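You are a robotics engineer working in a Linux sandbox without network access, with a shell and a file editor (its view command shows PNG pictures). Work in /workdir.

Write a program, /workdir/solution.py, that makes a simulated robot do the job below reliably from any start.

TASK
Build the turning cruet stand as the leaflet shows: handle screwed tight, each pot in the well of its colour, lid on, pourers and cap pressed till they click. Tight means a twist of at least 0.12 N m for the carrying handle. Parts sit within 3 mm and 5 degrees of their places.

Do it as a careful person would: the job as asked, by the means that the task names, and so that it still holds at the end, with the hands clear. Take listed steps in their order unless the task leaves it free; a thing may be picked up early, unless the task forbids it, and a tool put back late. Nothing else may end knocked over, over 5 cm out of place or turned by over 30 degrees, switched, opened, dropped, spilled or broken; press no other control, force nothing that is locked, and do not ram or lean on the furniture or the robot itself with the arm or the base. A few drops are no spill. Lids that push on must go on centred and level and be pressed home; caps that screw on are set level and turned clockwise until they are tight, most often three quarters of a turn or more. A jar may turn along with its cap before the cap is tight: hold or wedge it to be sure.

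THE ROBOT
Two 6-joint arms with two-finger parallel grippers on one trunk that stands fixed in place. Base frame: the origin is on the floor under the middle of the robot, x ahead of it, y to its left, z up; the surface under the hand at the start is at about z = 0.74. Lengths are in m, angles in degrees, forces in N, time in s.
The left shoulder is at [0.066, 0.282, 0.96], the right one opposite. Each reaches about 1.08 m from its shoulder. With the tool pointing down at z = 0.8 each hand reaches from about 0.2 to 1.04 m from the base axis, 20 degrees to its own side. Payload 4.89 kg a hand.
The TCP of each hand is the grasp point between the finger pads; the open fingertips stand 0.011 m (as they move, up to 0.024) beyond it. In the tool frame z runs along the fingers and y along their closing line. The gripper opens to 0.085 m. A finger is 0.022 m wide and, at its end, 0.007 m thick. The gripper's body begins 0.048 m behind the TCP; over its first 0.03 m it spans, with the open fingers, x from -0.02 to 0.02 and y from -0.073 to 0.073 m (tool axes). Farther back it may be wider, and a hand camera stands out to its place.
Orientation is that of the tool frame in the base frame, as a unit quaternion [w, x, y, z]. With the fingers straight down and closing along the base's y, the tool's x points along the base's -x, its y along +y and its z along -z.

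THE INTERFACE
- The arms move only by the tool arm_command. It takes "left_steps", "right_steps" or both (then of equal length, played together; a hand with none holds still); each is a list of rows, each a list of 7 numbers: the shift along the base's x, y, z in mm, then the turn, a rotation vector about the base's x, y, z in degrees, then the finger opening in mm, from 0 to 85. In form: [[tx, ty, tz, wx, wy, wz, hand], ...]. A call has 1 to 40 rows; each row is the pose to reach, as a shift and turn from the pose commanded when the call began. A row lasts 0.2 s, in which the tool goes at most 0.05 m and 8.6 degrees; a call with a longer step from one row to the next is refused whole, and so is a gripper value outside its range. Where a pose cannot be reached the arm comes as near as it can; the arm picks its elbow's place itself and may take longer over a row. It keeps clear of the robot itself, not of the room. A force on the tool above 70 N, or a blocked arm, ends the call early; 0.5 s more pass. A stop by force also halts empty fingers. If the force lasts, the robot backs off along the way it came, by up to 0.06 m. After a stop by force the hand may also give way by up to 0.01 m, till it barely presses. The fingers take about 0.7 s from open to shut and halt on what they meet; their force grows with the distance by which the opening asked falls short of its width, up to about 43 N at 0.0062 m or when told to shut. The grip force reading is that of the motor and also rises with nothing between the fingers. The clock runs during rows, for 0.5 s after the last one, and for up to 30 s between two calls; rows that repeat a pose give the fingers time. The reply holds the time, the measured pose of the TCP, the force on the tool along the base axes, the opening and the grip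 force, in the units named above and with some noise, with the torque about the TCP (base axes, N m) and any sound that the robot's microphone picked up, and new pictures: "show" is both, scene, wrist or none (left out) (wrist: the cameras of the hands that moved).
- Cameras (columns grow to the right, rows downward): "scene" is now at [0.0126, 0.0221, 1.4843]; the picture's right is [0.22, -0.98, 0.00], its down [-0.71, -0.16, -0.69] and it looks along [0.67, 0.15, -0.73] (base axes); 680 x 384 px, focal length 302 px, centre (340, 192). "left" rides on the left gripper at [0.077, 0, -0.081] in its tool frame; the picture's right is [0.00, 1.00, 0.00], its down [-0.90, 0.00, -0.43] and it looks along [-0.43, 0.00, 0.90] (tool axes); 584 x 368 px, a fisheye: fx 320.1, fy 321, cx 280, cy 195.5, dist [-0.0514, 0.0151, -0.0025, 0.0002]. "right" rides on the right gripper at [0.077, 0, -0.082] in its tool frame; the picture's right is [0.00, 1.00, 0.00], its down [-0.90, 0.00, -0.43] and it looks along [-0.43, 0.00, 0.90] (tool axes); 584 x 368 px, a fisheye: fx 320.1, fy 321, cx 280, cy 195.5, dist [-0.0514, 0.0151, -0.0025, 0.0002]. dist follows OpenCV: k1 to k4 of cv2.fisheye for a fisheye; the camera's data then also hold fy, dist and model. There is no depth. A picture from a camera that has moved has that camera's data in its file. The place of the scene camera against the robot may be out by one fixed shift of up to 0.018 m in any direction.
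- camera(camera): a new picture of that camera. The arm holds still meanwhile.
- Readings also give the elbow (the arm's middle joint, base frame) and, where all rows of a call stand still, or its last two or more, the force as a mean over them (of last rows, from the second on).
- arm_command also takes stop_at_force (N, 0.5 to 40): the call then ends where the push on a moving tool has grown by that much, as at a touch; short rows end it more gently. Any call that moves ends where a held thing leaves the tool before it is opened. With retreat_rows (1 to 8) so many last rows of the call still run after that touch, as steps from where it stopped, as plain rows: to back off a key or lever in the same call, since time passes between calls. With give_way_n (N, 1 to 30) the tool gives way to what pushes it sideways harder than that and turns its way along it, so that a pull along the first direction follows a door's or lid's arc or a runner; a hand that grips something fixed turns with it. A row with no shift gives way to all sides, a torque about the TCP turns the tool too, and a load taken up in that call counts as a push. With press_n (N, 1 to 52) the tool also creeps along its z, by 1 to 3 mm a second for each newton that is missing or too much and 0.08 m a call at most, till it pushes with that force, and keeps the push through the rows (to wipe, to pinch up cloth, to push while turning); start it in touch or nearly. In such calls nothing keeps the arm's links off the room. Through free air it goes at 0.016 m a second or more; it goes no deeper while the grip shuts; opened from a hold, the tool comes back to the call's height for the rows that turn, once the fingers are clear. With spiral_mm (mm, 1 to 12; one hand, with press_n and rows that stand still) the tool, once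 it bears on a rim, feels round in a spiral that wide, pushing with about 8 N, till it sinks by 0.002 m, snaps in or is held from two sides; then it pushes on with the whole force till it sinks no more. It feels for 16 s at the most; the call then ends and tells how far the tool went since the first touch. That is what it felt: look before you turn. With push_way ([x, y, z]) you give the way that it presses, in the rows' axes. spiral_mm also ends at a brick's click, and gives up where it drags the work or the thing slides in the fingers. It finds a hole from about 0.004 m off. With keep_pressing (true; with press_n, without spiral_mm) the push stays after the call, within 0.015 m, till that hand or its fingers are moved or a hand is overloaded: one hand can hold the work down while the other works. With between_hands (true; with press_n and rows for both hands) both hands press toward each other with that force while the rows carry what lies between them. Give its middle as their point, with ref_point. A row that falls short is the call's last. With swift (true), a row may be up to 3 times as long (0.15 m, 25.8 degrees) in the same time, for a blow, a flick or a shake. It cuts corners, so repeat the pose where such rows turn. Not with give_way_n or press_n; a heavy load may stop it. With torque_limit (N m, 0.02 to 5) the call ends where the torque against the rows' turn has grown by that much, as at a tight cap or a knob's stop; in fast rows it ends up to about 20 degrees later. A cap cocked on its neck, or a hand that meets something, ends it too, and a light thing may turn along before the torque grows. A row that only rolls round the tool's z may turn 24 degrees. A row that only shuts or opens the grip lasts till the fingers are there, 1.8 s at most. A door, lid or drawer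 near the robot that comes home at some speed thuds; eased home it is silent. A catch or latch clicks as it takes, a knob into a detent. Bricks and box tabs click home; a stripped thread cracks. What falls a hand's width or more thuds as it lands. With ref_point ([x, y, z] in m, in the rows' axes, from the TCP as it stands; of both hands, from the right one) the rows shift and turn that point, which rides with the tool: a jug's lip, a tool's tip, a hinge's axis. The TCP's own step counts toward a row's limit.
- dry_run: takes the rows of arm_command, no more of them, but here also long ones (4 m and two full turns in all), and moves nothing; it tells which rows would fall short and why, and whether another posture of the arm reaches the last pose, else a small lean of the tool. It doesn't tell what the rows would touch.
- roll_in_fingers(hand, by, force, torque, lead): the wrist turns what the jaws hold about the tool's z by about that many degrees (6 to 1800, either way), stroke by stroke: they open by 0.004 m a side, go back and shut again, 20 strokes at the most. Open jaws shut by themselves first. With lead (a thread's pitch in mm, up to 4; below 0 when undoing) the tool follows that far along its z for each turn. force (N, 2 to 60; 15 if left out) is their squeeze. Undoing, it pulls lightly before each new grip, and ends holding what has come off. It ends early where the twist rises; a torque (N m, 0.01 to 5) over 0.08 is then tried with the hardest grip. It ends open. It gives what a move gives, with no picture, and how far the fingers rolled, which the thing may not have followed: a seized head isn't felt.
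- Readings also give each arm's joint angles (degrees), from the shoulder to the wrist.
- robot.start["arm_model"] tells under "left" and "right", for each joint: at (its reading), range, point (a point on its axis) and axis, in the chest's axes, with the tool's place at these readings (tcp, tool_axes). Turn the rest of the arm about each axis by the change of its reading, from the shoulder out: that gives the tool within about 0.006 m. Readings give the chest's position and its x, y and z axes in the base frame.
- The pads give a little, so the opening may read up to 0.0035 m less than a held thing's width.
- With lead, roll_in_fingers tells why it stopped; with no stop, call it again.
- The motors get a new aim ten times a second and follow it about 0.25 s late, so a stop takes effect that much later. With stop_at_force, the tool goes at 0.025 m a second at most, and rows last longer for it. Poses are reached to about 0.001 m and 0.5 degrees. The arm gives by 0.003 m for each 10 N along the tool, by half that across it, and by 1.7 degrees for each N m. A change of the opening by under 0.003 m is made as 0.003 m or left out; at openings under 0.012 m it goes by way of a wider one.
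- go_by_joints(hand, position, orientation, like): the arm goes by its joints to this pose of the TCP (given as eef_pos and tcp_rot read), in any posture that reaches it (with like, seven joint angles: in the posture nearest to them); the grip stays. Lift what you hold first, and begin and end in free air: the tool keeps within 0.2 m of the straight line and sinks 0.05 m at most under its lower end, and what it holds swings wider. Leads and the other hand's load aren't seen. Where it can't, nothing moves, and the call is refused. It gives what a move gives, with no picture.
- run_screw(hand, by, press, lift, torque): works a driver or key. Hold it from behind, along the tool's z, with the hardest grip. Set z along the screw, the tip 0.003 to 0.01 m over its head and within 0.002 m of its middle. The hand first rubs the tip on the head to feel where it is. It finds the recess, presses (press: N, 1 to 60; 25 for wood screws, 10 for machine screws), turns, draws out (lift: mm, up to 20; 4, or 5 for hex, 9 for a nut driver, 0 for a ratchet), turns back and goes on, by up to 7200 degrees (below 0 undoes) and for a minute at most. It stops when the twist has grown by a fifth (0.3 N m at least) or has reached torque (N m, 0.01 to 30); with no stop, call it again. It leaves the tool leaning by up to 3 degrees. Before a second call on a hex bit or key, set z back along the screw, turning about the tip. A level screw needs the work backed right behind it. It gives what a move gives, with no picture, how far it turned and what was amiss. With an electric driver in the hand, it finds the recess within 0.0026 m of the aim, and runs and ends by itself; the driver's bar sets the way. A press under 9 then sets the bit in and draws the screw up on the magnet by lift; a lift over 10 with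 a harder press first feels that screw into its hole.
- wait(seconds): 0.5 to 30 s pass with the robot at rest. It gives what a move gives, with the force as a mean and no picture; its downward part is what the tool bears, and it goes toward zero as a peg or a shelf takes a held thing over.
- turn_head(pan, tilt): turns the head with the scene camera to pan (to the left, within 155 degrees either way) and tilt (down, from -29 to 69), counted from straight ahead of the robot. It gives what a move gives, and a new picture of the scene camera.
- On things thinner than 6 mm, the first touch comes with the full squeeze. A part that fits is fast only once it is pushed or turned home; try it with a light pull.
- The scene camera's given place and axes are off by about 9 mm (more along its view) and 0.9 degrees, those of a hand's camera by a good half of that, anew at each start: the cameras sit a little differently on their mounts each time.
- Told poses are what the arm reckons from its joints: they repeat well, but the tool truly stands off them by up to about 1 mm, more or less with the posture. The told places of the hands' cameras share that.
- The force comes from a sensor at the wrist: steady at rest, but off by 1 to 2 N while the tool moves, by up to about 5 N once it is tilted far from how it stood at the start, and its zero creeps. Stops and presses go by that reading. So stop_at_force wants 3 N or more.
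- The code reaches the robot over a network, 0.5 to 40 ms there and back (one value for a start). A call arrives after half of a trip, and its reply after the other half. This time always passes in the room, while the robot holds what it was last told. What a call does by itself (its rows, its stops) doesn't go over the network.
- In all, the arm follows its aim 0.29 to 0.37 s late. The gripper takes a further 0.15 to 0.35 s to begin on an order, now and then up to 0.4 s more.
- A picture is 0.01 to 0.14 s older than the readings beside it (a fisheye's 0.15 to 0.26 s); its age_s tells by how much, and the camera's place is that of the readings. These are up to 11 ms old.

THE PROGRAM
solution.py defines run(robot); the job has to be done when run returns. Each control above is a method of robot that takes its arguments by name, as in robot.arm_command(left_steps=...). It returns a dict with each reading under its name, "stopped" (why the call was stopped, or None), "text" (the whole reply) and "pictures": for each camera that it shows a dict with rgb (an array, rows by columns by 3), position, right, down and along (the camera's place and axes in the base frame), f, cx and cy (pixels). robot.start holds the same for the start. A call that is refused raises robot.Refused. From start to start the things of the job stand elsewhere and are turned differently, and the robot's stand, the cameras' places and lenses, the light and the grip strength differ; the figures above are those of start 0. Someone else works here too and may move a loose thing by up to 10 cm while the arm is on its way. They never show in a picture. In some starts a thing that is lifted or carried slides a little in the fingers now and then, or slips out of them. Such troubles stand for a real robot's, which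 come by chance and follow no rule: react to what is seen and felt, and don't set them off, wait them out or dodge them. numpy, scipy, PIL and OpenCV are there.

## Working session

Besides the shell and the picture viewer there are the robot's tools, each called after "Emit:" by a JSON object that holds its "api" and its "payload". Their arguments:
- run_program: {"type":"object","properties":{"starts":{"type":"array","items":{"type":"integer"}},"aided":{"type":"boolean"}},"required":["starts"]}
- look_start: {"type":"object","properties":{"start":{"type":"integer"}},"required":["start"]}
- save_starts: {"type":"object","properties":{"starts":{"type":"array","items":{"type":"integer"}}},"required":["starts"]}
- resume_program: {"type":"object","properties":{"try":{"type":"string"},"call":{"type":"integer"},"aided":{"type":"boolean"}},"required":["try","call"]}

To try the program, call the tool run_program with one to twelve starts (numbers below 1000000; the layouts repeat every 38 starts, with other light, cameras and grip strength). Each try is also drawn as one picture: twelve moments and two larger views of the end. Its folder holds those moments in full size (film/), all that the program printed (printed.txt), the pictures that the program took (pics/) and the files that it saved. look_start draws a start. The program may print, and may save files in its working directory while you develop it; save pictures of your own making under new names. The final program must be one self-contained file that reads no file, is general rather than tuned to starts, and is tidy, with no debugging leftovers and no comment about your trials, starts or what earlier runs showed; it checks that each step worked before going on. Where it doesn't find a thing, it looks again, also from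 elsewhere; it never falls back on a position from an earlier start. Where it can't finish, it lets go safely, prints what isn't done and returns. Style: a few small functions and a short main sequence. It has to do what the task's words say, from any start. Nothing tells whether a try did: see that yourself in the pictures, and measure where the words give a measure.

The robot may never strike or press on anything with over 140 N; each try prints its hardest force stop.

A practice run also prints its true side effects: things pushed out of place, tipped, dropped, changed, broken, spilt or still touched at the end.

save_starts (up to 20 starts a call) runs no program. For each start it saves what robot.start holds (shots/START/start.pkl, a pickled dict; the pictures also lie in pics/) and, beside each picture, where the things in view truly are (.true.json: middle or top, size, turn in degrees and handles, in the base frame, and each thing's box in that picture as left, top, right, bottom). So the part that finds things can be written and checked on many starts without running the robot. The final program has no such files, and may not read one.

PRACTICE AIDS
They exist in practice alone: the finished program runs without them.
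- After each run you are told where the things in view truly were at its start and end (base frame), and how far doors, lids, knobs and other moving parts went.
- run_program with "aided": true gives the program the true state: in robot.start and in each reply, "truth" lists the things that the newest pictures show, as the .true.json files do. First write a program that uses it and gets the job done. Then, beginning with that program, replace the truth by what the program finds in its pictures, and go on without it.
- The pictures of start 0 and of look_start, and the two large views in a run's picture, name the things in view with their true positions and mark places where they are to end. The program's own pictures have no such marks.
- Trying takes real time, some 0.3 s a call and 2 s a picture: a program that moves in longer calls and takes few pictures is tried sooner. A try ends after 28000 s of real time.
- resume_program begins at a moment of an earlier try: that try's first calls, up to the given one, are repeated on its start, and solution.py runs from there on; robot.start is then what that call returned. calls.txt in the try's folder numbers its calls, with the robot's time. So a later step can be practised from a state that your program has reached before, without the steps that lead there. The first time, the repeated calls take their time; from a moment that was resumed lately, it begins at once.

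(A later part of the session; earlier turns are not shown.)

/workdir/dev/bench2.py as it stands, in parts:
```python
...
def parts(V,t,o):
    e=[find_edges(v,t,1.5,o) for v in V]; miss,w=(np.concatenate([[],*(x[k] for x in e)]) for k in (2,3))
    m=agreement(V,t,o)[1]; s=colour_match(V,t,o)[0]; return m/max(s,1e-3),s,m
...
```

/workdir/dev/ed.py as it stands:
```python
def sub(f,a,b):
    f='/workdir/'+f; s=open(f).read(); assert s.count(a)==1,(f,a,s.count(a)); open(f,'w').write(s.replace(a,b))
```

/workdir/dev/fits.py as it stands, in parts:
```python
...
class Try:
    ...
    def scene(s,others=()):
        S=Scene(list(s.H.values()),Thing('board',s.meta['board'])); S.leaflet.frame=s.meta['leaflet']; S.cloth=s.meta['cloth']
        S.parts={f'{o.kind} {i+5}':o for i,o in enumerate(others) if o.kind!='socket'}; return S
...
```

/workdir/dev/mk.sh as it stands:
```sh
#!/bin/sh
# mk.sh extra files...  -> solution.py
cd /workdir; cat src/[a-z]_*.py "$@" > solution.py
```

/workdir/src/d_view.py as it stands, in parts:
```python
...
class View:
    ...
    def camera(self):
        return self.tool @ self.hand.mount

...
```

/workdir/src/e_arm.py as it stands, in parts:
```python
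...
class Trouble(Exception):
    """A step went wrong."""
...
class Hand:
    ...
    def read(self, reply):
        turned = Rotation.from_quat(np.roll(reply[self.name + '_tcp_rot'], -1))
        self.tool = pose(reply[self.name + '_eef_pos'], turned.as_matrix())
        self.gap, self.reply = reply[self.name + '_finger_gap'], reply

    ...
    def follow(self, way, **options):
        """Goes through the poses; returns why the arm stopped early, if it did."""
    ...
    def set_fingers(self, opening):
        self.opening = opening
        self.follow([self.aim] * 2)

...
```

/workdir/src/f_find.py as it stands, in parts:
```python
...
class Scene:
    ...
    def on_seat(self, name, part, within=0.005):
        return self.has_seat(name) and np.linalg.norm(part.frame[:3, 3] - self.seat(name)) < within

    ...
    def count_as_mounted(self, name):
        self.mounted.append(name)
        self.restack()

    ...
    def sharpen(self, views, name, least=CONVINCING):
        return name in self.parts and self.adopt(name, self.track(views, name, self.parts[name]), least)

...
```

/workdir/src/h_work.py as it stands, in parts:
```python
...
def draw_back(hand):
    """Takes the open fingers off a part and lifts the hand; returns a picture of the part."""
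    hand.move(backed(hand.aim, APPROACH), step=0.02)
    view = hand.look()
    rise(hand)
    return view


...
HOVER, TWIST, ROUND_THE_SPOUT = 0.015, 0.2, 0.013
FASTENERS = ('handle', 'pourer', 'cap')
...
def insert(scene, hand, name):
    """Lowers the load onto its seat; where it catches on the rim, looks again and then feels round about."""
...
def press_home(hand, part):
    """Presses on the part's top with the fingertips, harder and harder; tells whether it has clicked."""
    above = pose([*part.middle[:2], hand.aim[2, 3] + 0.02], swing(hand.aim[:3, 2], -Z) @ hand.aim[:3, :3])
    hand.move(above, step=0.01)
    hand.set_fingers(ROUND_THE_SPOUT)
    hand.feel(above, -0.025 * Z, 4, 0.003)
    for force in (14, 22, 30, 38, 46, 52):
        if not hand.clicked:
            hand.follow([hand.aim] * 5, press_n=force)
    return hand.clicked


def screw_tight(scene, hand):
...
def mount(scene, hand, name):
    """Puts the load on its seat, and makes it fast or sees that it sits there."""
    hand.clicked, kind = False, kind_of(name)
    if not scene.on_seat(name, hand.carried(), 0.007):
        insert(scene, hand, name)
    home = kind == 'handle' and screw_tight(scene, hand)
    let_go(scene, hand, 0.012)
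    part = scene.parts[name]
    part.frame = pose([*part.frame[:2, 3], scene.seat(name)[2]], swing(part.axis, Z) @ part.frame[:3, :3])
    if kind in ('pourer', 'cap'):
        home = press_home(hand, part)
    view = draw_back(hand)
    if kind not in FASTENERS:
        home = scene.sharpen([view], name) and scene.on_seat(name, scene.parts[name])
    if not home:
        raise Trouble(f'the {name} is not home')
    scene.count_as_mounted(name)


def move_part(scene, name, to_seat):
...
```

```bash
cd /workdir && python3 - <<'E'
import re
for run in ('024_start1028','024_start1038'):
    L=[l.split() for l in open(f'runs/{run}/calls.txt')]
    s=''
    prev=0
    for l in L:
        try: t=float(l[1])
        except: continue
        s+=f"{l[0]}:{l[3][0] if l[3]!='roll_in_fingers' else 'ROLL'}{t-prev:.1f} "; prev=t
    print(run); print(s[1500:4200]); 
E
ls runs/024_start1028/pics | sed -n 40,200p | tr '\n' ' '
```

```text
024_start1028
.3 179:d0.3 180:a1.6 181:a6.1 182:a2.3 183:c0.0 184:a4.1 185:a1.7 186:a1.6 187:c0.0 188:a1.4 189:d0.9 190:a1.4 191:a5.2 192:c0.0 193:a3.6 194:a2.2 195:d0.3 196:a1.7 197:a6.7 198:a2.2 199:c0.1 200:a4.1 201:a1.4 202:a1.6 203:c0.1 204:a1.4 205:d0.7 206:a1.2 207:a6.7 208:c0.1 209:a3.7 210:a1.4 211:d0.3 212:a1.6 213:a6.2 214:a2.3 215:c0.0 216:a3.7 217:a1.4 218:a1.7 219:a1.4 220:a2.0 221:a1.7 222:a1.6 223:a1.6 224:a1.2 225:c0.0 226:a1.3 227:a7.5 228:d0.2 229:a1.4 230:a8.8 231:a1.0 232:c0.0 233:a3.6 234:a1.4 235:d0.5 236:a1.6 237:a8.0 238:a2.2 239:c0.0 240:a3.3 241:a1.4 242:a1.7 243:c0.0 244:a1.8 245:a6.2 246:d0.1 247:a1.7 248:a5.4 249:c0.0 250:a1.8 251:c0.0 252:a1.4 253:a5.8 254:c0.1 255:a3.1 256:c0.1 257:a7.0 258:c0.0 259:a3.4 260:c0.0 261:a5.4 262:a6.2 263:c0.0 264:a3.3 265:c0.0 266:a6.8 267:c0.0 268:a3.2 269:c0.0 270:a15.7 271:d0.2 272:a1.8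 273:a5.0 274:c0.0 275:a3.7 276:a1.6 277:d0.3 278:a1.7 279:a7.2 280:a2.2 281:c0.0 282:a3.6 283:a1.6 284:a1.6 285:a1.7 286:a2.1 287:a1.6 288:a1.6 289:a2.2 290:a1.1 291:a1.7 292:c0.0 293:a4.2 294:c0.0 295:a3.2 296:c0.0 297:a7.0 298:c0.0 299:a3.4 300:c0.0 301:a5.4 302:a5.6 303:c0.0 304:a3.2 305:c0.0 306:a6.8 307:c0.0 308:a3.2 309:c0.0 310:a8.9 311:d0.2 312:a1.6 313:a5.2 314:c0.0 315:a3.5 316:a1.6 317:a1.5 318:a1.6 319:a1.6 320:a2.2 321:a1.6 322:a1.6 323:a1.6 324:a1.7 325:a1.6 326:a1.6 327:a1.1 328:a1.7 329:c0.0 330:a6.2 331:c0.0 332:a3.2 333:c0.0 334:a7.0 335:c0.0 336:a3.4 337:c0.0 338:a5.4 339:a5.6 340:c0.0 341:a3.2 342:c0.0 343:a6.8 344:c0.0 345:a3.2 346:c0.0 347:a8.7 348:d0.3 349:a1.6 350:a5.2 351:c0.0 352:a3.5 353:a1.7 354:a1.4 355:a1.6 356:a1.6 357:a2.2 358:a1.6 359:a2.2 360:a1.6 361:a1.7 362:a1.6 363:a1.6 364:a1.3 365:a1.6 366:c0.0 367:a6.2 368:c0.0 369:a3.2 370:c0.0 371:a7.0 372:c0.0 373:a3.4 374:c0.0 375:a5.4 376:a5.5 377:c0.1 378:a3.2 379:c0.0 380:a6.8 381:c0.0 382:a3.2 383:c0.0 384:a8.9 385:d0.1 386:a1.7 387:a5.2 388:c0.0 389:a3.6 390:a1.6 391:a1.4 392:a1.6 393:a1.6 394:a2.2 395:a1.6 396:a1.6 397:a2.4 398:a1.6 399:a1.6 400:a1.7 401:a1.2 402:a1.6 403:c0.0 404:a6.2 405:c0.0 406:a3.2 407:c0.0 408:a7.0 409:c0.1 410:a3.3 411:c0.1 412:a5.4 413:a5.5 414:c0.1 415:a3.1 416:a1.2 417:c0.1 418:a6.8 419:c0.0 420:a3.2 421:c0.0 422:a8.7 423:d0.2 424:a1.6 425:a5.2 426:c0.0 427:a3.6 428:a1.6 429:a1.6 430:a1.6 431:a1.7 432:a2.1 433:a1.6 434:a2.3 435:a1.6 436:a1.6 437:a1.6 438:a1.6 439:a1.2 440:a1.6 441:c0.1 442:a6.0 443:c0.0 444:a3.2 445:c0.0 446:a7.0 447:c0.0 448:a3.4 449:c0.0 450:a5.4 451:a5.6 452:c0.0 453:a3.2 454:c0.1 455:a6.8 456:c0.0 457:a3.2 458:c0.0 459:a8.5 460:d0.2 461:a1.6 462:a5.2 463:c0.0 464:a3.6 465:a1.6 466:a1.5 467:a1.6 468:a1.4 469:a2.1 470:a1.7 471:a1.6 472:a2.2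 473:a1.6 474:a1.6 475:a1.6 476:a1.2 477:a1.7 478:c
024_start1038
2.2 179:d0.3 180:a1.6 181:a6.0 182:a2.2 183:c0.0 184:a3.6 185:a1.4 186:a1.6 187:c0.0 188:a1.4 189:a8.4 190:d0.2 191:a1.0 192:a6.6 193:c0.0 194:a3.8 195:a2.2 196:d0.5 197:a1.6 198:a5.4 199:a2.3 200:c0.0 201:a3.4 202:a1.6 203:a1.7 204:c0.0 205:a1.8 206:a7.7 207:d0.2 208:a1.0 209:a5.5 210:c0.0 211:a3.9 212:a2.2 213:d0.4 214:a1.6 215:a5.6 216:a2.2 217:c0.0 218:a3.4 219:a1.4 220:a1.6 221:c0.0 222:a1.8 223:d0.8 224:a1.0 225:a3.8 226:c0.0 227:a3.8 228:a2.0 229:d0.3 230:a1.6 231:a3.2 232:a2.2 233:c0.0 234:a4.2 235:a1.5 236:a1.6 237:c0.0 238:a1.4 239:a11.6 240:d0.2 241:a1.6 242:a6.0 243:c0.0 244:a3.8 245:a1.6 246:d0.5 247:a1.6 248:a3.2 249:a2.2 250:c0.0 251:a3.1 252:a1.4 253:a1.6 254:c0.0 255:a1.9 256:d0.8 257:a1.0 258:a4.2 259:c0.0 260:a3.8 261:a1.6 262:d0.3 263:a1.7 264:a4.7 265:a2.2 266:c0.1 267:a3.0 268:a1.5 269:a1.6 270:c0.0 271:a1.8 272:a4.7 273:d0.2 274:a1.2 275:a6.4 276:c0.0 277:a3.7 278:a1.4 279:d0.3 280:a1.6 281:a6.2 282:a2.2 283:c0.0 284:a3.7 285:a1.4 286:a1.6 287:a1.4 288:a1.9 289:a1.7 290:a1.6 291:a2.2 292:a1.1 293:a1.6 294:c0.0 295:a3.9 296:c0.0 297:a3.2 298:c0.0 299:a6.8 300:c0.0 301:a3.4 302:c0.0 303:a5.2 304:a6.0 305:c0.0 306:a3.1 307:c0.0 308:a6.8 309:c0.0 310:a3.4 311:c0.0 312:a9.2 313:d0.1 314:a1.6 315:a5.2 316:c0.0 317:a3.8 318:a1.6 319:a1.4 320:a1.6 321:a1.4 322:a1.9 323:a1.6 324:a1.7 325:a2.3 326:a1.6 327:a1.6 328:a1.6 329:a1.7 330:a1.4 331:c0.0 332:a1.2 333:a7.6 334:c0.0 335:a3.2 336:c0.0 337:a6.7 338:c0.1 339:a3.3 340:c0.0 341:a5.2 342:a5.3 343:c0.1 344:a3.1 345:c0.0 346:a6.8 347:c0.0 348:a3.4 349:c0.0 350:a9.0 351:d0.2 352:a1.8 353:a5.2 354:c0.0 355:a3.7 356:a1.8 357:a1.5 358:a1.6 359:a1.6 360:a2.1 361:a1.6 362:a1.6 363:a2.6 364:a1.6 365:a1.7 366:a1.6 367:a1.1 368:a1.6 369:c0.0 370:a7.2 371:c0.0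 372:a3.2 373:c0.0 374:a6.8 375:c0.0 376:a3.4 377:c0.0 378:a5.1 379:a5.4 380:c0.0 381:a3.2 382:c0.0 383:a6.8 384:c0.0 385:a3.4 386:c0.0 387:a8.8 388:d0.2 389:a1.6 390:a5.2 391:c0.0 392:a3.8 393:a1.4 394:a1.4 395:a1.6 396:a1.4 397:a2.1 398:a1.6 399:a1.6 400:a1.6 401:a1.6 402:a2.5 403:a1.6 404:a1.1 405:a1.6 406:c0.0 407:a7.6 408:c0.0 409:a3.2 410:c0.0 411:a6.8 412:c0.0 413:a3.3 414:c0.1 415:a5.1 416:a5.4 417:c0.0 418:a3.2 419:c0.0 420:a6.8 421:c0.0 422:a3.4 423:c0.0 424:a8.4 425:d0.2 426:a1.6 427:a5.2 428:c0.0 429:a3.7 430:a1.7 431:a1.4 432:a1.6 433:a1.6 434:a2.0 435:a1.6 436:a1.6 437:a1.7 438:a1.6 439:a1.6 440:a1.6 441:a1.6 442:a1.4 443:c0.0 444:a1.3 445:a7.1 446:c0.0 447:a3.2 448:c0.0 449:a6.8 450:c0.0 451:a3.4 452:c0.0 453:a5.2 454:a5.3 455:c0.0 456:a3.2 457:c0.0 458:a6.8 459:c0.0 460:a3.4 461:c0.0 462:a8.9 463:a1.2 464:d0.2 465:a1.4 466:a5.2 467:c0.0 468:a3.7 469:a1.4 470:a1.4 471:a1.6 472:a1.7 473:a1.9 474:a1.7 475:a1.6 476:a2.2 477:a1.6 478:
083_left.png 088_left.json 088_left.png 094_left.json 094_left.png 102_left.json 102_left.png 106_left.json 106_left.png 112_left.json 112_left.png 120_left.json 120_left.png 124_left.json 124_left.png 131_right.json 131_right.png 139_right.json 139_right.png 144_right.json 144_right.png 151_left.json 151_left.png 159_left.json 159_left.png 168_left.json 168_left.png 172_left.json 172_left.png 179_left.json 179_left.png 184_left.json 184_left.png 189_left.json 189_left.png 197_left.json 197_left.png 201_left.json 201_left.png 206_left.json 206_left.png 214_left.json 214_left.png 218_left.json 218_left.png 223_left.json 223_left.png 231_left.json 231_left.png 235_left.json 235_left.png 240_left.json 240_left.png 248_left.json 248_left.png 258_left.json 258_left.png 266_right.json 266_right.png 273_right.json 273_right.png 277_right.json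 277_right.png 284_left.json 284_left.png 286_left.json 286_left.png 289_left.json 289_left.png 291_left.json 291_left.png 293_left.json 293_left.png 295_left.json 295_left.png 299_right.json 299_right.png 301_right.json 301_right.png 303_right.json 303_right.png 305_right.json 305_right.png 310_left.json 310_left.png 318_left.json 318_left.png 329_left.json 329_left.png 331_left.json 331_left.png 334_left.json 334_left.png 336_left.json 336_left.png 338_left.json 338_left.png 341_right.json 341_right.png 343_right.json 343_right.png 345_right.json 345_right.png 347_right.json 347_right.png 353_left.json 353_left.png 368_left.json 368_left.png 370_left.json 370_left.png 372_left.json 372_left.png 375_left.json 375_left.png 377_left.json 377_left.png 380_right.json 380_right.png 382_right.json 382_right.png 384_right.json 384_right.png 386_right.json 386_right.png 391_left.json 391_left.png 407_left.json 407_left.png 409_left.json 409_left.png 411_left.json 411_left.png 413_left.json 413_left.png 415_left.json 415_left.png 419_right.json 419_right.png 421_right.json 421_right.png 423_right.json 423_right.png 425_right.json 425_right.png 430_left.json 430_left.png 446_left.json 446_left.png 448_left.json 448_left.png 450_left.json 450_left.png 452_left.json 452_left.png 454_left.json 454_left.png 457_right.json 457_right.png 460_right.json 460_right.png 
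```

```bash
cd /workdir && grep -n -A32 "grasp pourer" runs/025_start1028/trace.txt | tail -60 | cut -c1-220
```

```text
38-  shut gap 31.6 err [0.4, -0.1, 0.1] F [-0.1, -0.2, 0.1]
39-  feel 99 left 0 err [0.1, 0.5, -0.4] F [0.6, -0.5, -2.3]
40-  load 100 100 0.46 moved [0.2, 0.4, -0.0] 0.1  err[1.2, 0.8, 0.4]/0
41-  feel 101 left 7.0 err [0.7, 0.1, 0.0] F [0.6, -0.2, -0.3]
42-  track turntable 104 0.69 [774.8, 120.2, 801.8] d 0.1  err[0.8, 0.2, -0.2]/0
43-[107 t266] grasp handle right slant 34 lean 50 open 46.0 w 30.0 tilt 0
--
107:[239 t665] grasp pourer left slant 0 lean 0 open 41.0 w 25.0 tilt None
108-  track pourer 242 0.66 [623.6, 41.2, 770.0] d 0.7  err[0.6, 0.2, -0.0]/0
109-  feel 243 left 0 err [-0.1, -0.2, 0.0] F [1.1, -0.6, 0.2]
110-  shut gap 24.8 err [-0.1, -0.2, 0.1] F [1.1, -0.8, 0.7]
111-  feel 248 left 0 err [0.3, -0.1, 0.6] F [0.6, -0.7, 0.3]
112-  load 249 18 0.51 moved [0.0, 0.3, 0.0] 0.0  err[0.5, -0.0, 0.7]/0
113-  track turntable 249 0.61 [774.3, 119.6, 801.9] d 0.6  err[0.3, -0.4, -0.1]/0
114-  feel 250 left 8.4 err [-0.3, 0.2, 0.0] F [1.2, -0.5, 1.1]
115-  feel 254 left 15.6 err [0.7, -0.0, 0.0] F [1.2, -0.4, 1.5]
116-  call 255 {'press_n': 14} None [] [818.1, 155.5, 903.8] [1.6, 1.6, 13.7]
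117-  call 256 {'press_n': 22} None [] [818.7, 155.6, 902.7] [3.0, 2.9, 20.9]
118-  call 257 {'press_n': 30} None ['heard: snap'] [818.8, 156.5, 902.0] [3.6, 3.5, 30.0]
119:[263 t716] grasp pourer 2 right slant 40 lean 50 open 41.0 w 25.0 tilt 0
120-  track pourer 2 267 0.54 [884.9, -173.3, 764.5] d 0.6  err[-1.1, -1.3, -0.5]/0
121-  feel 268 left 0 err [-0.2, 0.3, -0.1] F [0.2, -0.4, -0.4]
122-  shut gap 24.8 err [-0.2, 0.3, -0.0] F [0.4, -0.4, 0.0]
123-  feel 273 left 0 err [-0.2, 0.4, -0.0] F [0.1, -0.4, -0.4]
124-  load 274 22 0.53 moved [-0.0, -0.0, 0.0] 0.0  err[-0.2, -0.8, -0.0]/0
125-  feel 275 left 10.4 err [0.1, 0.6, 0.0] F [0.3, -0.2, 0.8]
126-  track pourer 2 278 0.59 [623.2, 40.6, 770.0] d 0.0  err[0.2, -0.4, -0.0]/0
127:[281 t759] grasp pourer 2 left slant 0 lean 0 open 41.0 w 25.0 tilt None
128-  track pourer 2 284 0.71 [624.0, 41.8, 770.0] d 1.4  err[1.0, 0.8, -0.0]/0
129-  feel 285 left 0 err [0.3, -0.2, 0.3] F [0.8, -1.4, -0.3]
130-  shut gap 24.8 err [0.3, -0.2, 0.5] F [1.0, -1.5, -0.4]
131-  feel 290 left 0 err [0.2, -0.5, 0.0] F [0.9, -0.4, -0.3]
132-  load 291 16 0.52 moved [0.0, 0.2, 0.0] 0.0  err[0.0, -0.4, 0.1]/0
133-  track turntable 291 0.68 [773.3, 119.0, 801.9] d 1.1  err[0.3, -0.0, -0.1]/0
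134-  feel 292 left 8.6 err [0.3, -0.2, 0.0] F [0.4, -0.5, 0.4]
135-  feel 296 left 15.5 err [0.3, -0.2, 0.0] F [0.6, -0.6, 0.7]
136-  call 297 {'press_n': 14} None [] [809.0, 74.0, 903.8] [2.5, -2.4, 13.5]
137-  call 298 {'press_n': 22} None [] [809.8, 73.7, 902.8] [2.4, -2.0, 21.0]
138-  call 299 {'press_n': 30} None ['heard: snap'] [810.3, 73.4, 901.9] [1.7, -3.6, 29.0]
139-[305 t812] grasp lid right slant 22 lean 50 open 32.0 w 16.0 tilt 50
140-  track lid 308 0.57 [928.1, -20.9, 762.1] d 1.2  err[0.1, -0.9, 1.1]/1
141-  feel 309 left 0 err [-0.9, 1.0, -0.7] F [0.1, -0.7, -0.6]
142-  shut gap 16.1 err [-0.8, 1.0, -0.5] F [0.8, -0.8, 0.2]
143-  feel 315 left 0 err [-0.2, -0.4, 0.4] F [-0.4, -0.5, -0.8]
144-  load 316 17 0.40 moved [-0.0, -0.2, -0.0] 0.9  err[-0.4, -1.0, 1.2]/0
145-  feel 317 left 11.5 err [-0.3, -0.5, 0.0] F [-0.5, 0.0, -0.7]
146-  track lid 320 0.95 [606.7, -199.6, 767.0] d 2.4  err[-0.3, -0.6, -0.0]/0
147-[323 t847] grasp lid left slant 0 lean 0 open 32.0 w 16.0 tilt None
148-  track lid 326 0.97 [607.2, -198.8, 767.0] d 1.0  err[0.2, 0.2, -0.0]/0
149-  feel 327 left 0 err [1.0, 0.4, -0.3] F [0.5, -1.0, -0.7]
150-  shut gap 15.6 err [1.0, 0.4, -0.2] F [0.7, -1.1, -0.5]
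151-  feel 332 left 0 err [0.6, 0.8, -0.5] F [0.7, -0.4, -0.3]
152-  load 333 16 0.42 moved [0.4, 0.2, 4.1] 0.1  err[0.4, 0.5, -0.5]/0
153-  track turntable 333 0.78 [773.8, 120.5, 801.9] d 1.6  err[0.8, 0.5, -0.1]/0
154-  feel 334 left 5.8 err [0.5, -0.1, 0.0] F [0.8, -0.8, 0.6]
155-  track lid 337 0.88 [740.0, 163.3, 839.1] d 0.4  err[1.0, 0.3, 0.1]/0
156-[339 t877] grasp cap left slant 0 lean 0 open 50.0 w 34.0 tilt None
157-  track cap 342 1.03 [604.7, 380.7, 761.4] d 0.9  err[-0.3, 0.7, 0.4]/0
158-  feel 343 left 0 err [0.4, 0.2, 0.5] F [1.1, -0.8, -0.6]
159-  shut gap 33.6 err [0.4, 0.1, 0.7] F [1.1, -1.1, -0.5]
```

```bash
cd /workdir && cat > solution.py <<'E'
def show(tag, d):
    print(tag, d.get('stopped'), {k: d[k] for k in ('left_eef_pos','left_force','left_finger_gap','left_finger_force','left_ft_torque')}, [l for l in d['text'].split('\n') if 'heard' in l])
def run(robot):
    show('start', robot.start)
    robot.camera(camera='left')
    for f in (14,22,30):
        show(f, robot.arm_command(left_steps=[[0,0,0,0,0,0,13]]*5, press_n=f))
    robot.camera(camera='left')
    show('back', robot.arm_command(left_steps=[[0,0,z,0,0,0,13] for z in (16,33,50,50,50)]))
    robot.camera(camera='left')
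E
```

```text
(no output)
```

Emit:
{"api": "resume_program", "payload": {"try": "024_start1028", "call": 286}}

```text
start 1028: the program ran to its end; ended at 773 s after 7 calls; force stops 0; side effects: none; picture: runs/026_start1028/film.png
truly, at the start (base frame, m): iron foot middle [0.774, 0.119, 0.793], turned -90.0 degrees; bearing ring middle [0.565, -0.027, 0.754], turned -112.0 degrees; bamboo turntable middle [0.786, 0.442, 0.772], turned 118.0 degrees; soy sauce cruet middle [0.768, -0.137, 0.791], turned -30.0 degrees; vinegar cruet middle [0.689, -0.223, 0.791], turned 22.0 degrees; chilli pot middle [0.661, -0.136, 0.773], turned 28.0 degrees; chilli pot lid middle [0.927, -0.02, 0.761], turned 146.0 degrees; toothpick holder middle [0.894, 0.156, 0.781], turned 11.0 degrees; carrying handle middle [0.61, 0.252, 0.765], turned 139.0 degrees; steel pourer middle [0.886, -0.172, 0.765], turned -65.0 degrees; steel pourer middle [0.889, 0.075, 0.765], turned 133.0 degrees; toothpick cap middle [0.653, 0.166, 0.761], turned 73.0 degrees; blue board middle [0.744, 0.12, 0.753], turned -90.0 degrees; yellow t-shirt middle [0.716, -0.362, 0.752], its own corners (two of the hem, then the upper outer ends) [[0.591, -0.291, 0.742], [0.604, -0.288, 0.752], [0.692, -0.372, 0.756], [0.697, -0.388, 0.745]], the middle of its top edge [0.618, -0.433, 0.749], 25% lying open; cruet stand leaflet middle [1.019, 0.438, 0.873], turned -90.0 degrees
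truly, at the end (base frame, m): iron foot middle [0.774, 0.119, 0.793], turned -90.0 degrees; bamboo turntable middle [0.773, 0.12, 0.802], turned 89.0 degrees; soy sauce cruet middle [0.811, 0.08, 0.828], turned 141.0 degrees; vinegar cruet middle [0.813, 0.158, 0.828], turned -71.0 degrees; chilli pot middle [0.735, 0.16, 0.81], turned 14.0 degrees; chilli pot lid middle [0.928, -0.02, 0.761], turned 145.0 degrees; toothpick holder middle [0.732, 0.08, 0.819], turned 58.0 degrees; carrying handle middle [0.774, 0.119, 0.864], turned -124.0 degrees; steel pourer middle [0.811, 0.08, 0.876], turned -39.0 degrees; steel pourer middle [0.813, 0.158, 0.876], turned 156.0 degrees; toothpick cap middle [0.605, 0.379, 0.761], turned 79.0 degrees; blue board middle [0.744, 0.12, 0.753], turned -90.0 degrees; cruet stand leaflet middle [1.019, 0.438, 0.873], turned -90.0 degrees
start stopped in row 8 (left hand): the force on the tool changed by as much as was asked; the commanded pose now lies on the row's line, as far along as the tool got {'left_eef_pos': [0.8139, 0.0779, 0.9051], 'left_force': [1.2, -0.9, 0.8], 'left_finger_gap': 0.0132, 'left_finger_force': 0.1, 'left_ft_torque': [0.11, 0.17, 0.02]} []
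14 None {'left_eef_pos': [0.8142, 0.0773, 0.9039], 'left_force': [1.9, -1.9, 14.7], 'left_finger_gap': 0.0132, 'left_finger_force': 0.1, 'left_ft_torque': [-0.03, 0.11, 0.03]} []
22 None {'left_eef_pos': [0.8152, 0.0769, 0.9029], 'left_force': [2.0, -2.2, 21.2], 'left_finger_gap': 0.0137, 'left_finger_force': 0.8, 'left_ft_torque': [0.06, 0.13, 0.03]} []
30 None {'left_eef_pos': [0.8152, 0.076, 0.9022], 'left_force': [0.6, -4.0, 31.3], 'left_finger_gap': 0.0103, 'left_finger_force': 6.7, 'left_ft_torque': [0.13, 0.36, 0.07]} ['heard: snap']
back stopped in row 4 (left hand): the held thing left the tool; the commanded pose is now the measured one {'left_eef_pos': [0.8136, 0.0781, 0.9336], 'left_force': [1.0, -0.6, -0.4], 'left_finger_gap': 0.0137, 'left_finger_force': 0.2, 'left_ft_torque': [0.08, 0.15, 0.0]} []
```

```bash
cd /workdir && cat > solution.py <<'E'
def show(tag, d):
    print(tag, d.get('stopped'), {k: d[k] for k in ('left_eef_pos','left_force','left_finger_gap','left_finger_force','left_ft_torque')}, [l for l in d['text'].split('\n') if 'heard' in l])
def run(robot):
    for f in (14,22,30):
        show(f, robot.arm_command(left_steps=[[0,0,0,0,0,0,13]]*5, press_n=f))
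    show('open', robot.arm_command(left_steps=[[0,0,0,0,0,0,20]]*2))
    show('back', robot.arm_command(left_steps=[[0,0,z,0,0,0,20] for z in (16,33,50,50,50)]))
E
```

```text
(no output)
```

Emit:
{"api": "resume_program", "payload": {"try": "024_start1028", "call": 286}}

```text
start 1028: the program ran to its end; ended at 775 s after 5 calls; force stops 0; side effects: none; picture: runs/027_start1028/film.png
truly, at the start (base frame, m): iron foot middle [0.774, 0.119, 0.793], turned -90.0 degrees; bearing ring middle [0.565, -0.027, 0.754], turned -112.0 degrees; bamboo turntable middle [0.786, 0.442, 0.772], turned 118.0 degrees; soy sauce cruet middle [0.768, -0.137, 0.791], turned -30.0 degrees; vinegar cruet middle [0.689, -0.223, 0.791], turned 22.0 degrees; chilli pot middle [0.661, -0.136, 0.773], turned 28.0 degrees; chilli pot lid middle [0.927, -0.02, 0.761], turned 146.0 degrees; toothpick holder middle [0.894, 0.156, 0.781], turned 11.0 degrees; carrying handle middle [0.61, 0.252, 0.765], turned 139.0 degrees; steel pourer middle [0.886, -0.172, 0.765], turned -65.0 degrees; steel pourer middle [0.889, 0.075, 0.765], turned 133.0 degrees; toothpick cap middle [0.653, 0.166, 0.761], turned 73.0 degrees; blue board middle [0.744, 0.12, 0.753], turned -90.0 degrees; yellow t-shirt middle [0.716, -0.362, 0.752], its own corners (two of the hem, then the upper outer ends) [[0.591, -0.291, 0.742], [0.604, -0.288, 0.752], [0.692, -0.372, 0.756], [0.697, -0.388, 0.745]], the middle of its top edge [0.618, -0.433, 0.749], 25% lying open; cruet stand leaflet middle [1.019, 0.438, 0.873], turned -90.0 degrees
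truly, at the end (base frame, m): iron foot middle [0.774, 0.119, 0.793], turned -90.0 degrees; bamboo turntable middle [0.773, 0.12, 0.802], turned 89.0 degrees; soy sauce cruet middle [0.811, 0.08, 0.828], turned 140.0 degrees; vinegar cruet middle [0.813, 0.158, 0.828], turned -71.0 degrees; chilli pot middle [0.735, 0.16, 0.81], turned 13.0 degrees; chilli pot lid middle [0.928, -0.02, 0.761], turned 145.0 degrees; toothpick holder middle [0.732, 0.081, 0.819], turned 58.0 degrees; carrying handle middle [0.774, 0.119, 0.864], turned -124.0 degrees; steel pourer middle [0.811, 0.08, 0.876], turned -39.0 degrees; steel pourer middle [0.813, 0.158, 0.876], turned 156.0 degrees; toothpick cap middle [0.605, 0.379, 0.761], turned 79.0 degrees; blue board middle [0.744, 0.12, 0.753], turned -90.0 degrees; cruet stand leaflet middle [1.019, 0.438, 0.873], turned -90.0 degrees
14 None {'left_eef_pos': [0.8143, 0.0772, 0.9038], 'left_force': [1.9, -2.2, 14.7], 'left_finger_gap': 0.0132, 'left_finger_force': 0.5, 'left_ft_torque': [0.04, 0.13, 0.03]} []
22 None {'left_eef_pos': [0.815, 0.0769, 0.9028], 'left_force': [2.1, -2.5, 20.9], 'left_finger_gap': 0.0137, 'left_finger_force': 0.7, 'left_ft_torque': [0.09, 0.13, 0.03]} []
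30 None {'left_eef_pos': [0.8151, 0.0759, 0.9022], 'left_force': [1.3, -3.9, 30.8], 'left_finger_gap': 0.01, 'left_finger_force': 6.6, 'left_ft_torque': [0.07, 0.41, 0.07]} ['heard: snap']
open None {'left_eef_pos': [0.8159, 0.0766, 0.9038], 'left_force': [1.4, 0.1, 2.1], 'left_finger_gap': 0.0204, 'left_finger_force': 0.1, 'left_ft_torque': [0.08, 0.26, 0.01]} []
back None {'left_eef_pos': [0.8137, 0.0783, 0.9346], 'left_force': [0.9, -0.6, -0.4], 'left_finger_gap': 0.0204, 'left_finger_force': 0.1, 'left_ft_torque': [0.08, 0.14, 0.01]} []
```

```bash
cd /workdir && cat dev/ed.py && python3 - <<'E'
import sys; sys.path.insert(0,'dev')
from ed import sub
sub('src/h_work.py','''            hand.follow([hand.aim] * 5, press_n=force)
    return hand.clicked
''','''            hand.follow([hand.aim] * 5, press_n=force)
    hand.set_fingers(ROUND_THE_SPOUT + 0.007)
    return hand.clicked
''')
sub('src/h_work.py','''        home = press_home(hand, part)
    view = draw_back(hand)
    if kind not in FASTENERS:
        home = scene.sharpen([view], name) and scene.on_seat(name, scene.parts[name])
    if not home:
        raise Trouble(f'the {name} is not home')
    scene.count_as_mounted(name)
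''','''        home = press_home(hand, part)
    if home:
        scene.count_as_mounted(name)
    view = draw_back(hand)
    if kind not in FASTENERS and scene.sharpen([view], name) and scene.on_seat(name, scene.parts[name]):
        scene.count_as_mounted(name)
    if name not in scene.mounted:
        raise Trouble(f'the {name} is not home')
''')
E
sh dev/mk.sh && cp solution.py dev/tidy_v2.py && python3 -c "import ast;ast.parse(open('/workdir/solution.py').read())"
grep -n "cap" runs/025_start1038/trace.txt | head; grep -n -A16 "grasp cap" runs/025_start1038/trace.txt | tail -18 | cut -c1-200
```

```text
def sub(f,a,b):
    f='/workdir/'+f; s=open(f).read(); assert s.count(a)==1,(f,a,s.count(a)); open(f,'w').write(s.replace(a,b))
1:stock turntable:[712.3, 330.8, 771.8]/0 err[0.3, -0.2, -0.2]/0 foot:[746.1, 89.9, 792.5]/0 err[0.1, -0.1, -0.5]/0 soy:[933.4, -75.1, 762.0]/90 err[-0.6, -0.1, -0.0]/-0 vinegar:[931.6, -152.4, 762.0]/90 err[-0.4, 0.6, -0.0]/0 pot:[845.9, -303.7, 766.1]/18 err[-0.1, 0.3, -0.9]/-1 holder:[574.1, -15.8, 781.4]/0 err[0.1, 0.2, 0.4]/0 handle:[546.8, 300.4, 763.5]/84 err[-0.2, 0.4, -1.5]/0 lid:[664.8, -260.6, 767.0]/0 err[-0.2, 0.4, -0.0]/0 cap:[593.3, 61.8, 761.4]/0 err[0.3, -0.2, 0.4]/0 ring:[535.3, 183.6, 757.0]/0 err[0.3, -0.4, -0.0]/0 pourer:[788.3, -132.0, 764.5]/90 err[-0.7, 0.0, 0.5]/0 pourer 2:[642.4, -87.0, 764.5]/90 err[0.4, -0.0, 0.5]/-0 missing []
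168:stock turntable:[747.3, 90.3, 801.9]/0 err[0.3, 0.3, -0.1]/0 foot:[746.5, 89.7, 792.5]/0 err[0.5, -0.3, -0.5]/0 soy:[691.3, 90.5, 828.1]/0 err[-0.7, 0.5, 0.1]/0 vinegar:[747.2, 34.3, 828.1]/0 err[0.2, 0.3, 0.1]/0 pot:[803.3, 90.2, 810.1]/0 err[1.3, 0.2, 0.1]/0 holder:[747.5, 146.3, 818.5]/0 err[0.5, 0.3, -0.5]/0 handle:[746.5, 89.7, 864.1]/0 err[0.5, -0.3, 0.1]/0 cap:[593.3, 61.6, 761.4]/0 err[0.3, -0.4, 0.4]/0 ring:[746.5, 89.7, 777.0]/0 err[-0.5, -1.3, 0.0]/0 pourer:[747.2, 34.3, 876.1]/0 err[0.2, 0.3, 0.1]/0 pourer 2:[691.3, 90.5, 876.1]/0 err[-0.7, 0.5, 0.1]/0 lid:[632.8, -231.6, 767.0]/0 err[-0.2, -0.6, 0.0]/0 missing []
178:[388 t976] grasp cap left slant 0 lean 0 open 50.0 w 34.0 tilt None
179:  track cap 391 1.04 [593.4, 61.9, 761.4] d 0.3  err[0.4, -0.1, 0.4]/0
178:[388 t976] grasp cap left slant 0 lean 0 open 50.0 w 34.0 tilt None
179-  track cap 391 1.04 [593.4, 61.9, 761.4] d 0.3  err[0.4, -0.1, 0.4]/0
180-  feel 392 left 0 err [-0.7, 0.4, -0.1] F [-0.5, 0.1, 1.1]
181-  shut gap 33.2 err [-0.7, 0.3, -0.1] F [-0.5, -0.1, 1.4]
182-  feel 397 left 0 err [0.3, -0.0, -0.4] F [-0.8, 0.2, 1.1]
183-  load 398 15 0.58 moved [-0.0, 0.1, -0.0] 0.0  err[0.7, 1.1, 0.1]/0
184-  track turntable 398 0.72 [747.8, 90.1, 801.9] d 0.4  err[0.8, 0.1, -0.1]/0
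185-  feel 399 left 8.2 err [-0.1, -0.1, 0.0] F [-0.2, -0.1, 1.8]
186-  feel 403 left 20.7 err [-0.1, -0.1, 0.0] F [-0.7, 0.4, 1.7]
187-  call 404 {'press_n': 14} None [] [748.0, 146.3, 883.4] [-0.6, 1.4, 12.7]
188-  call 405 {'press_n': 22} None ['heard: snap'] [748.7, 146.2, 881.7] [-3.2, 2.0, 21.9]
```

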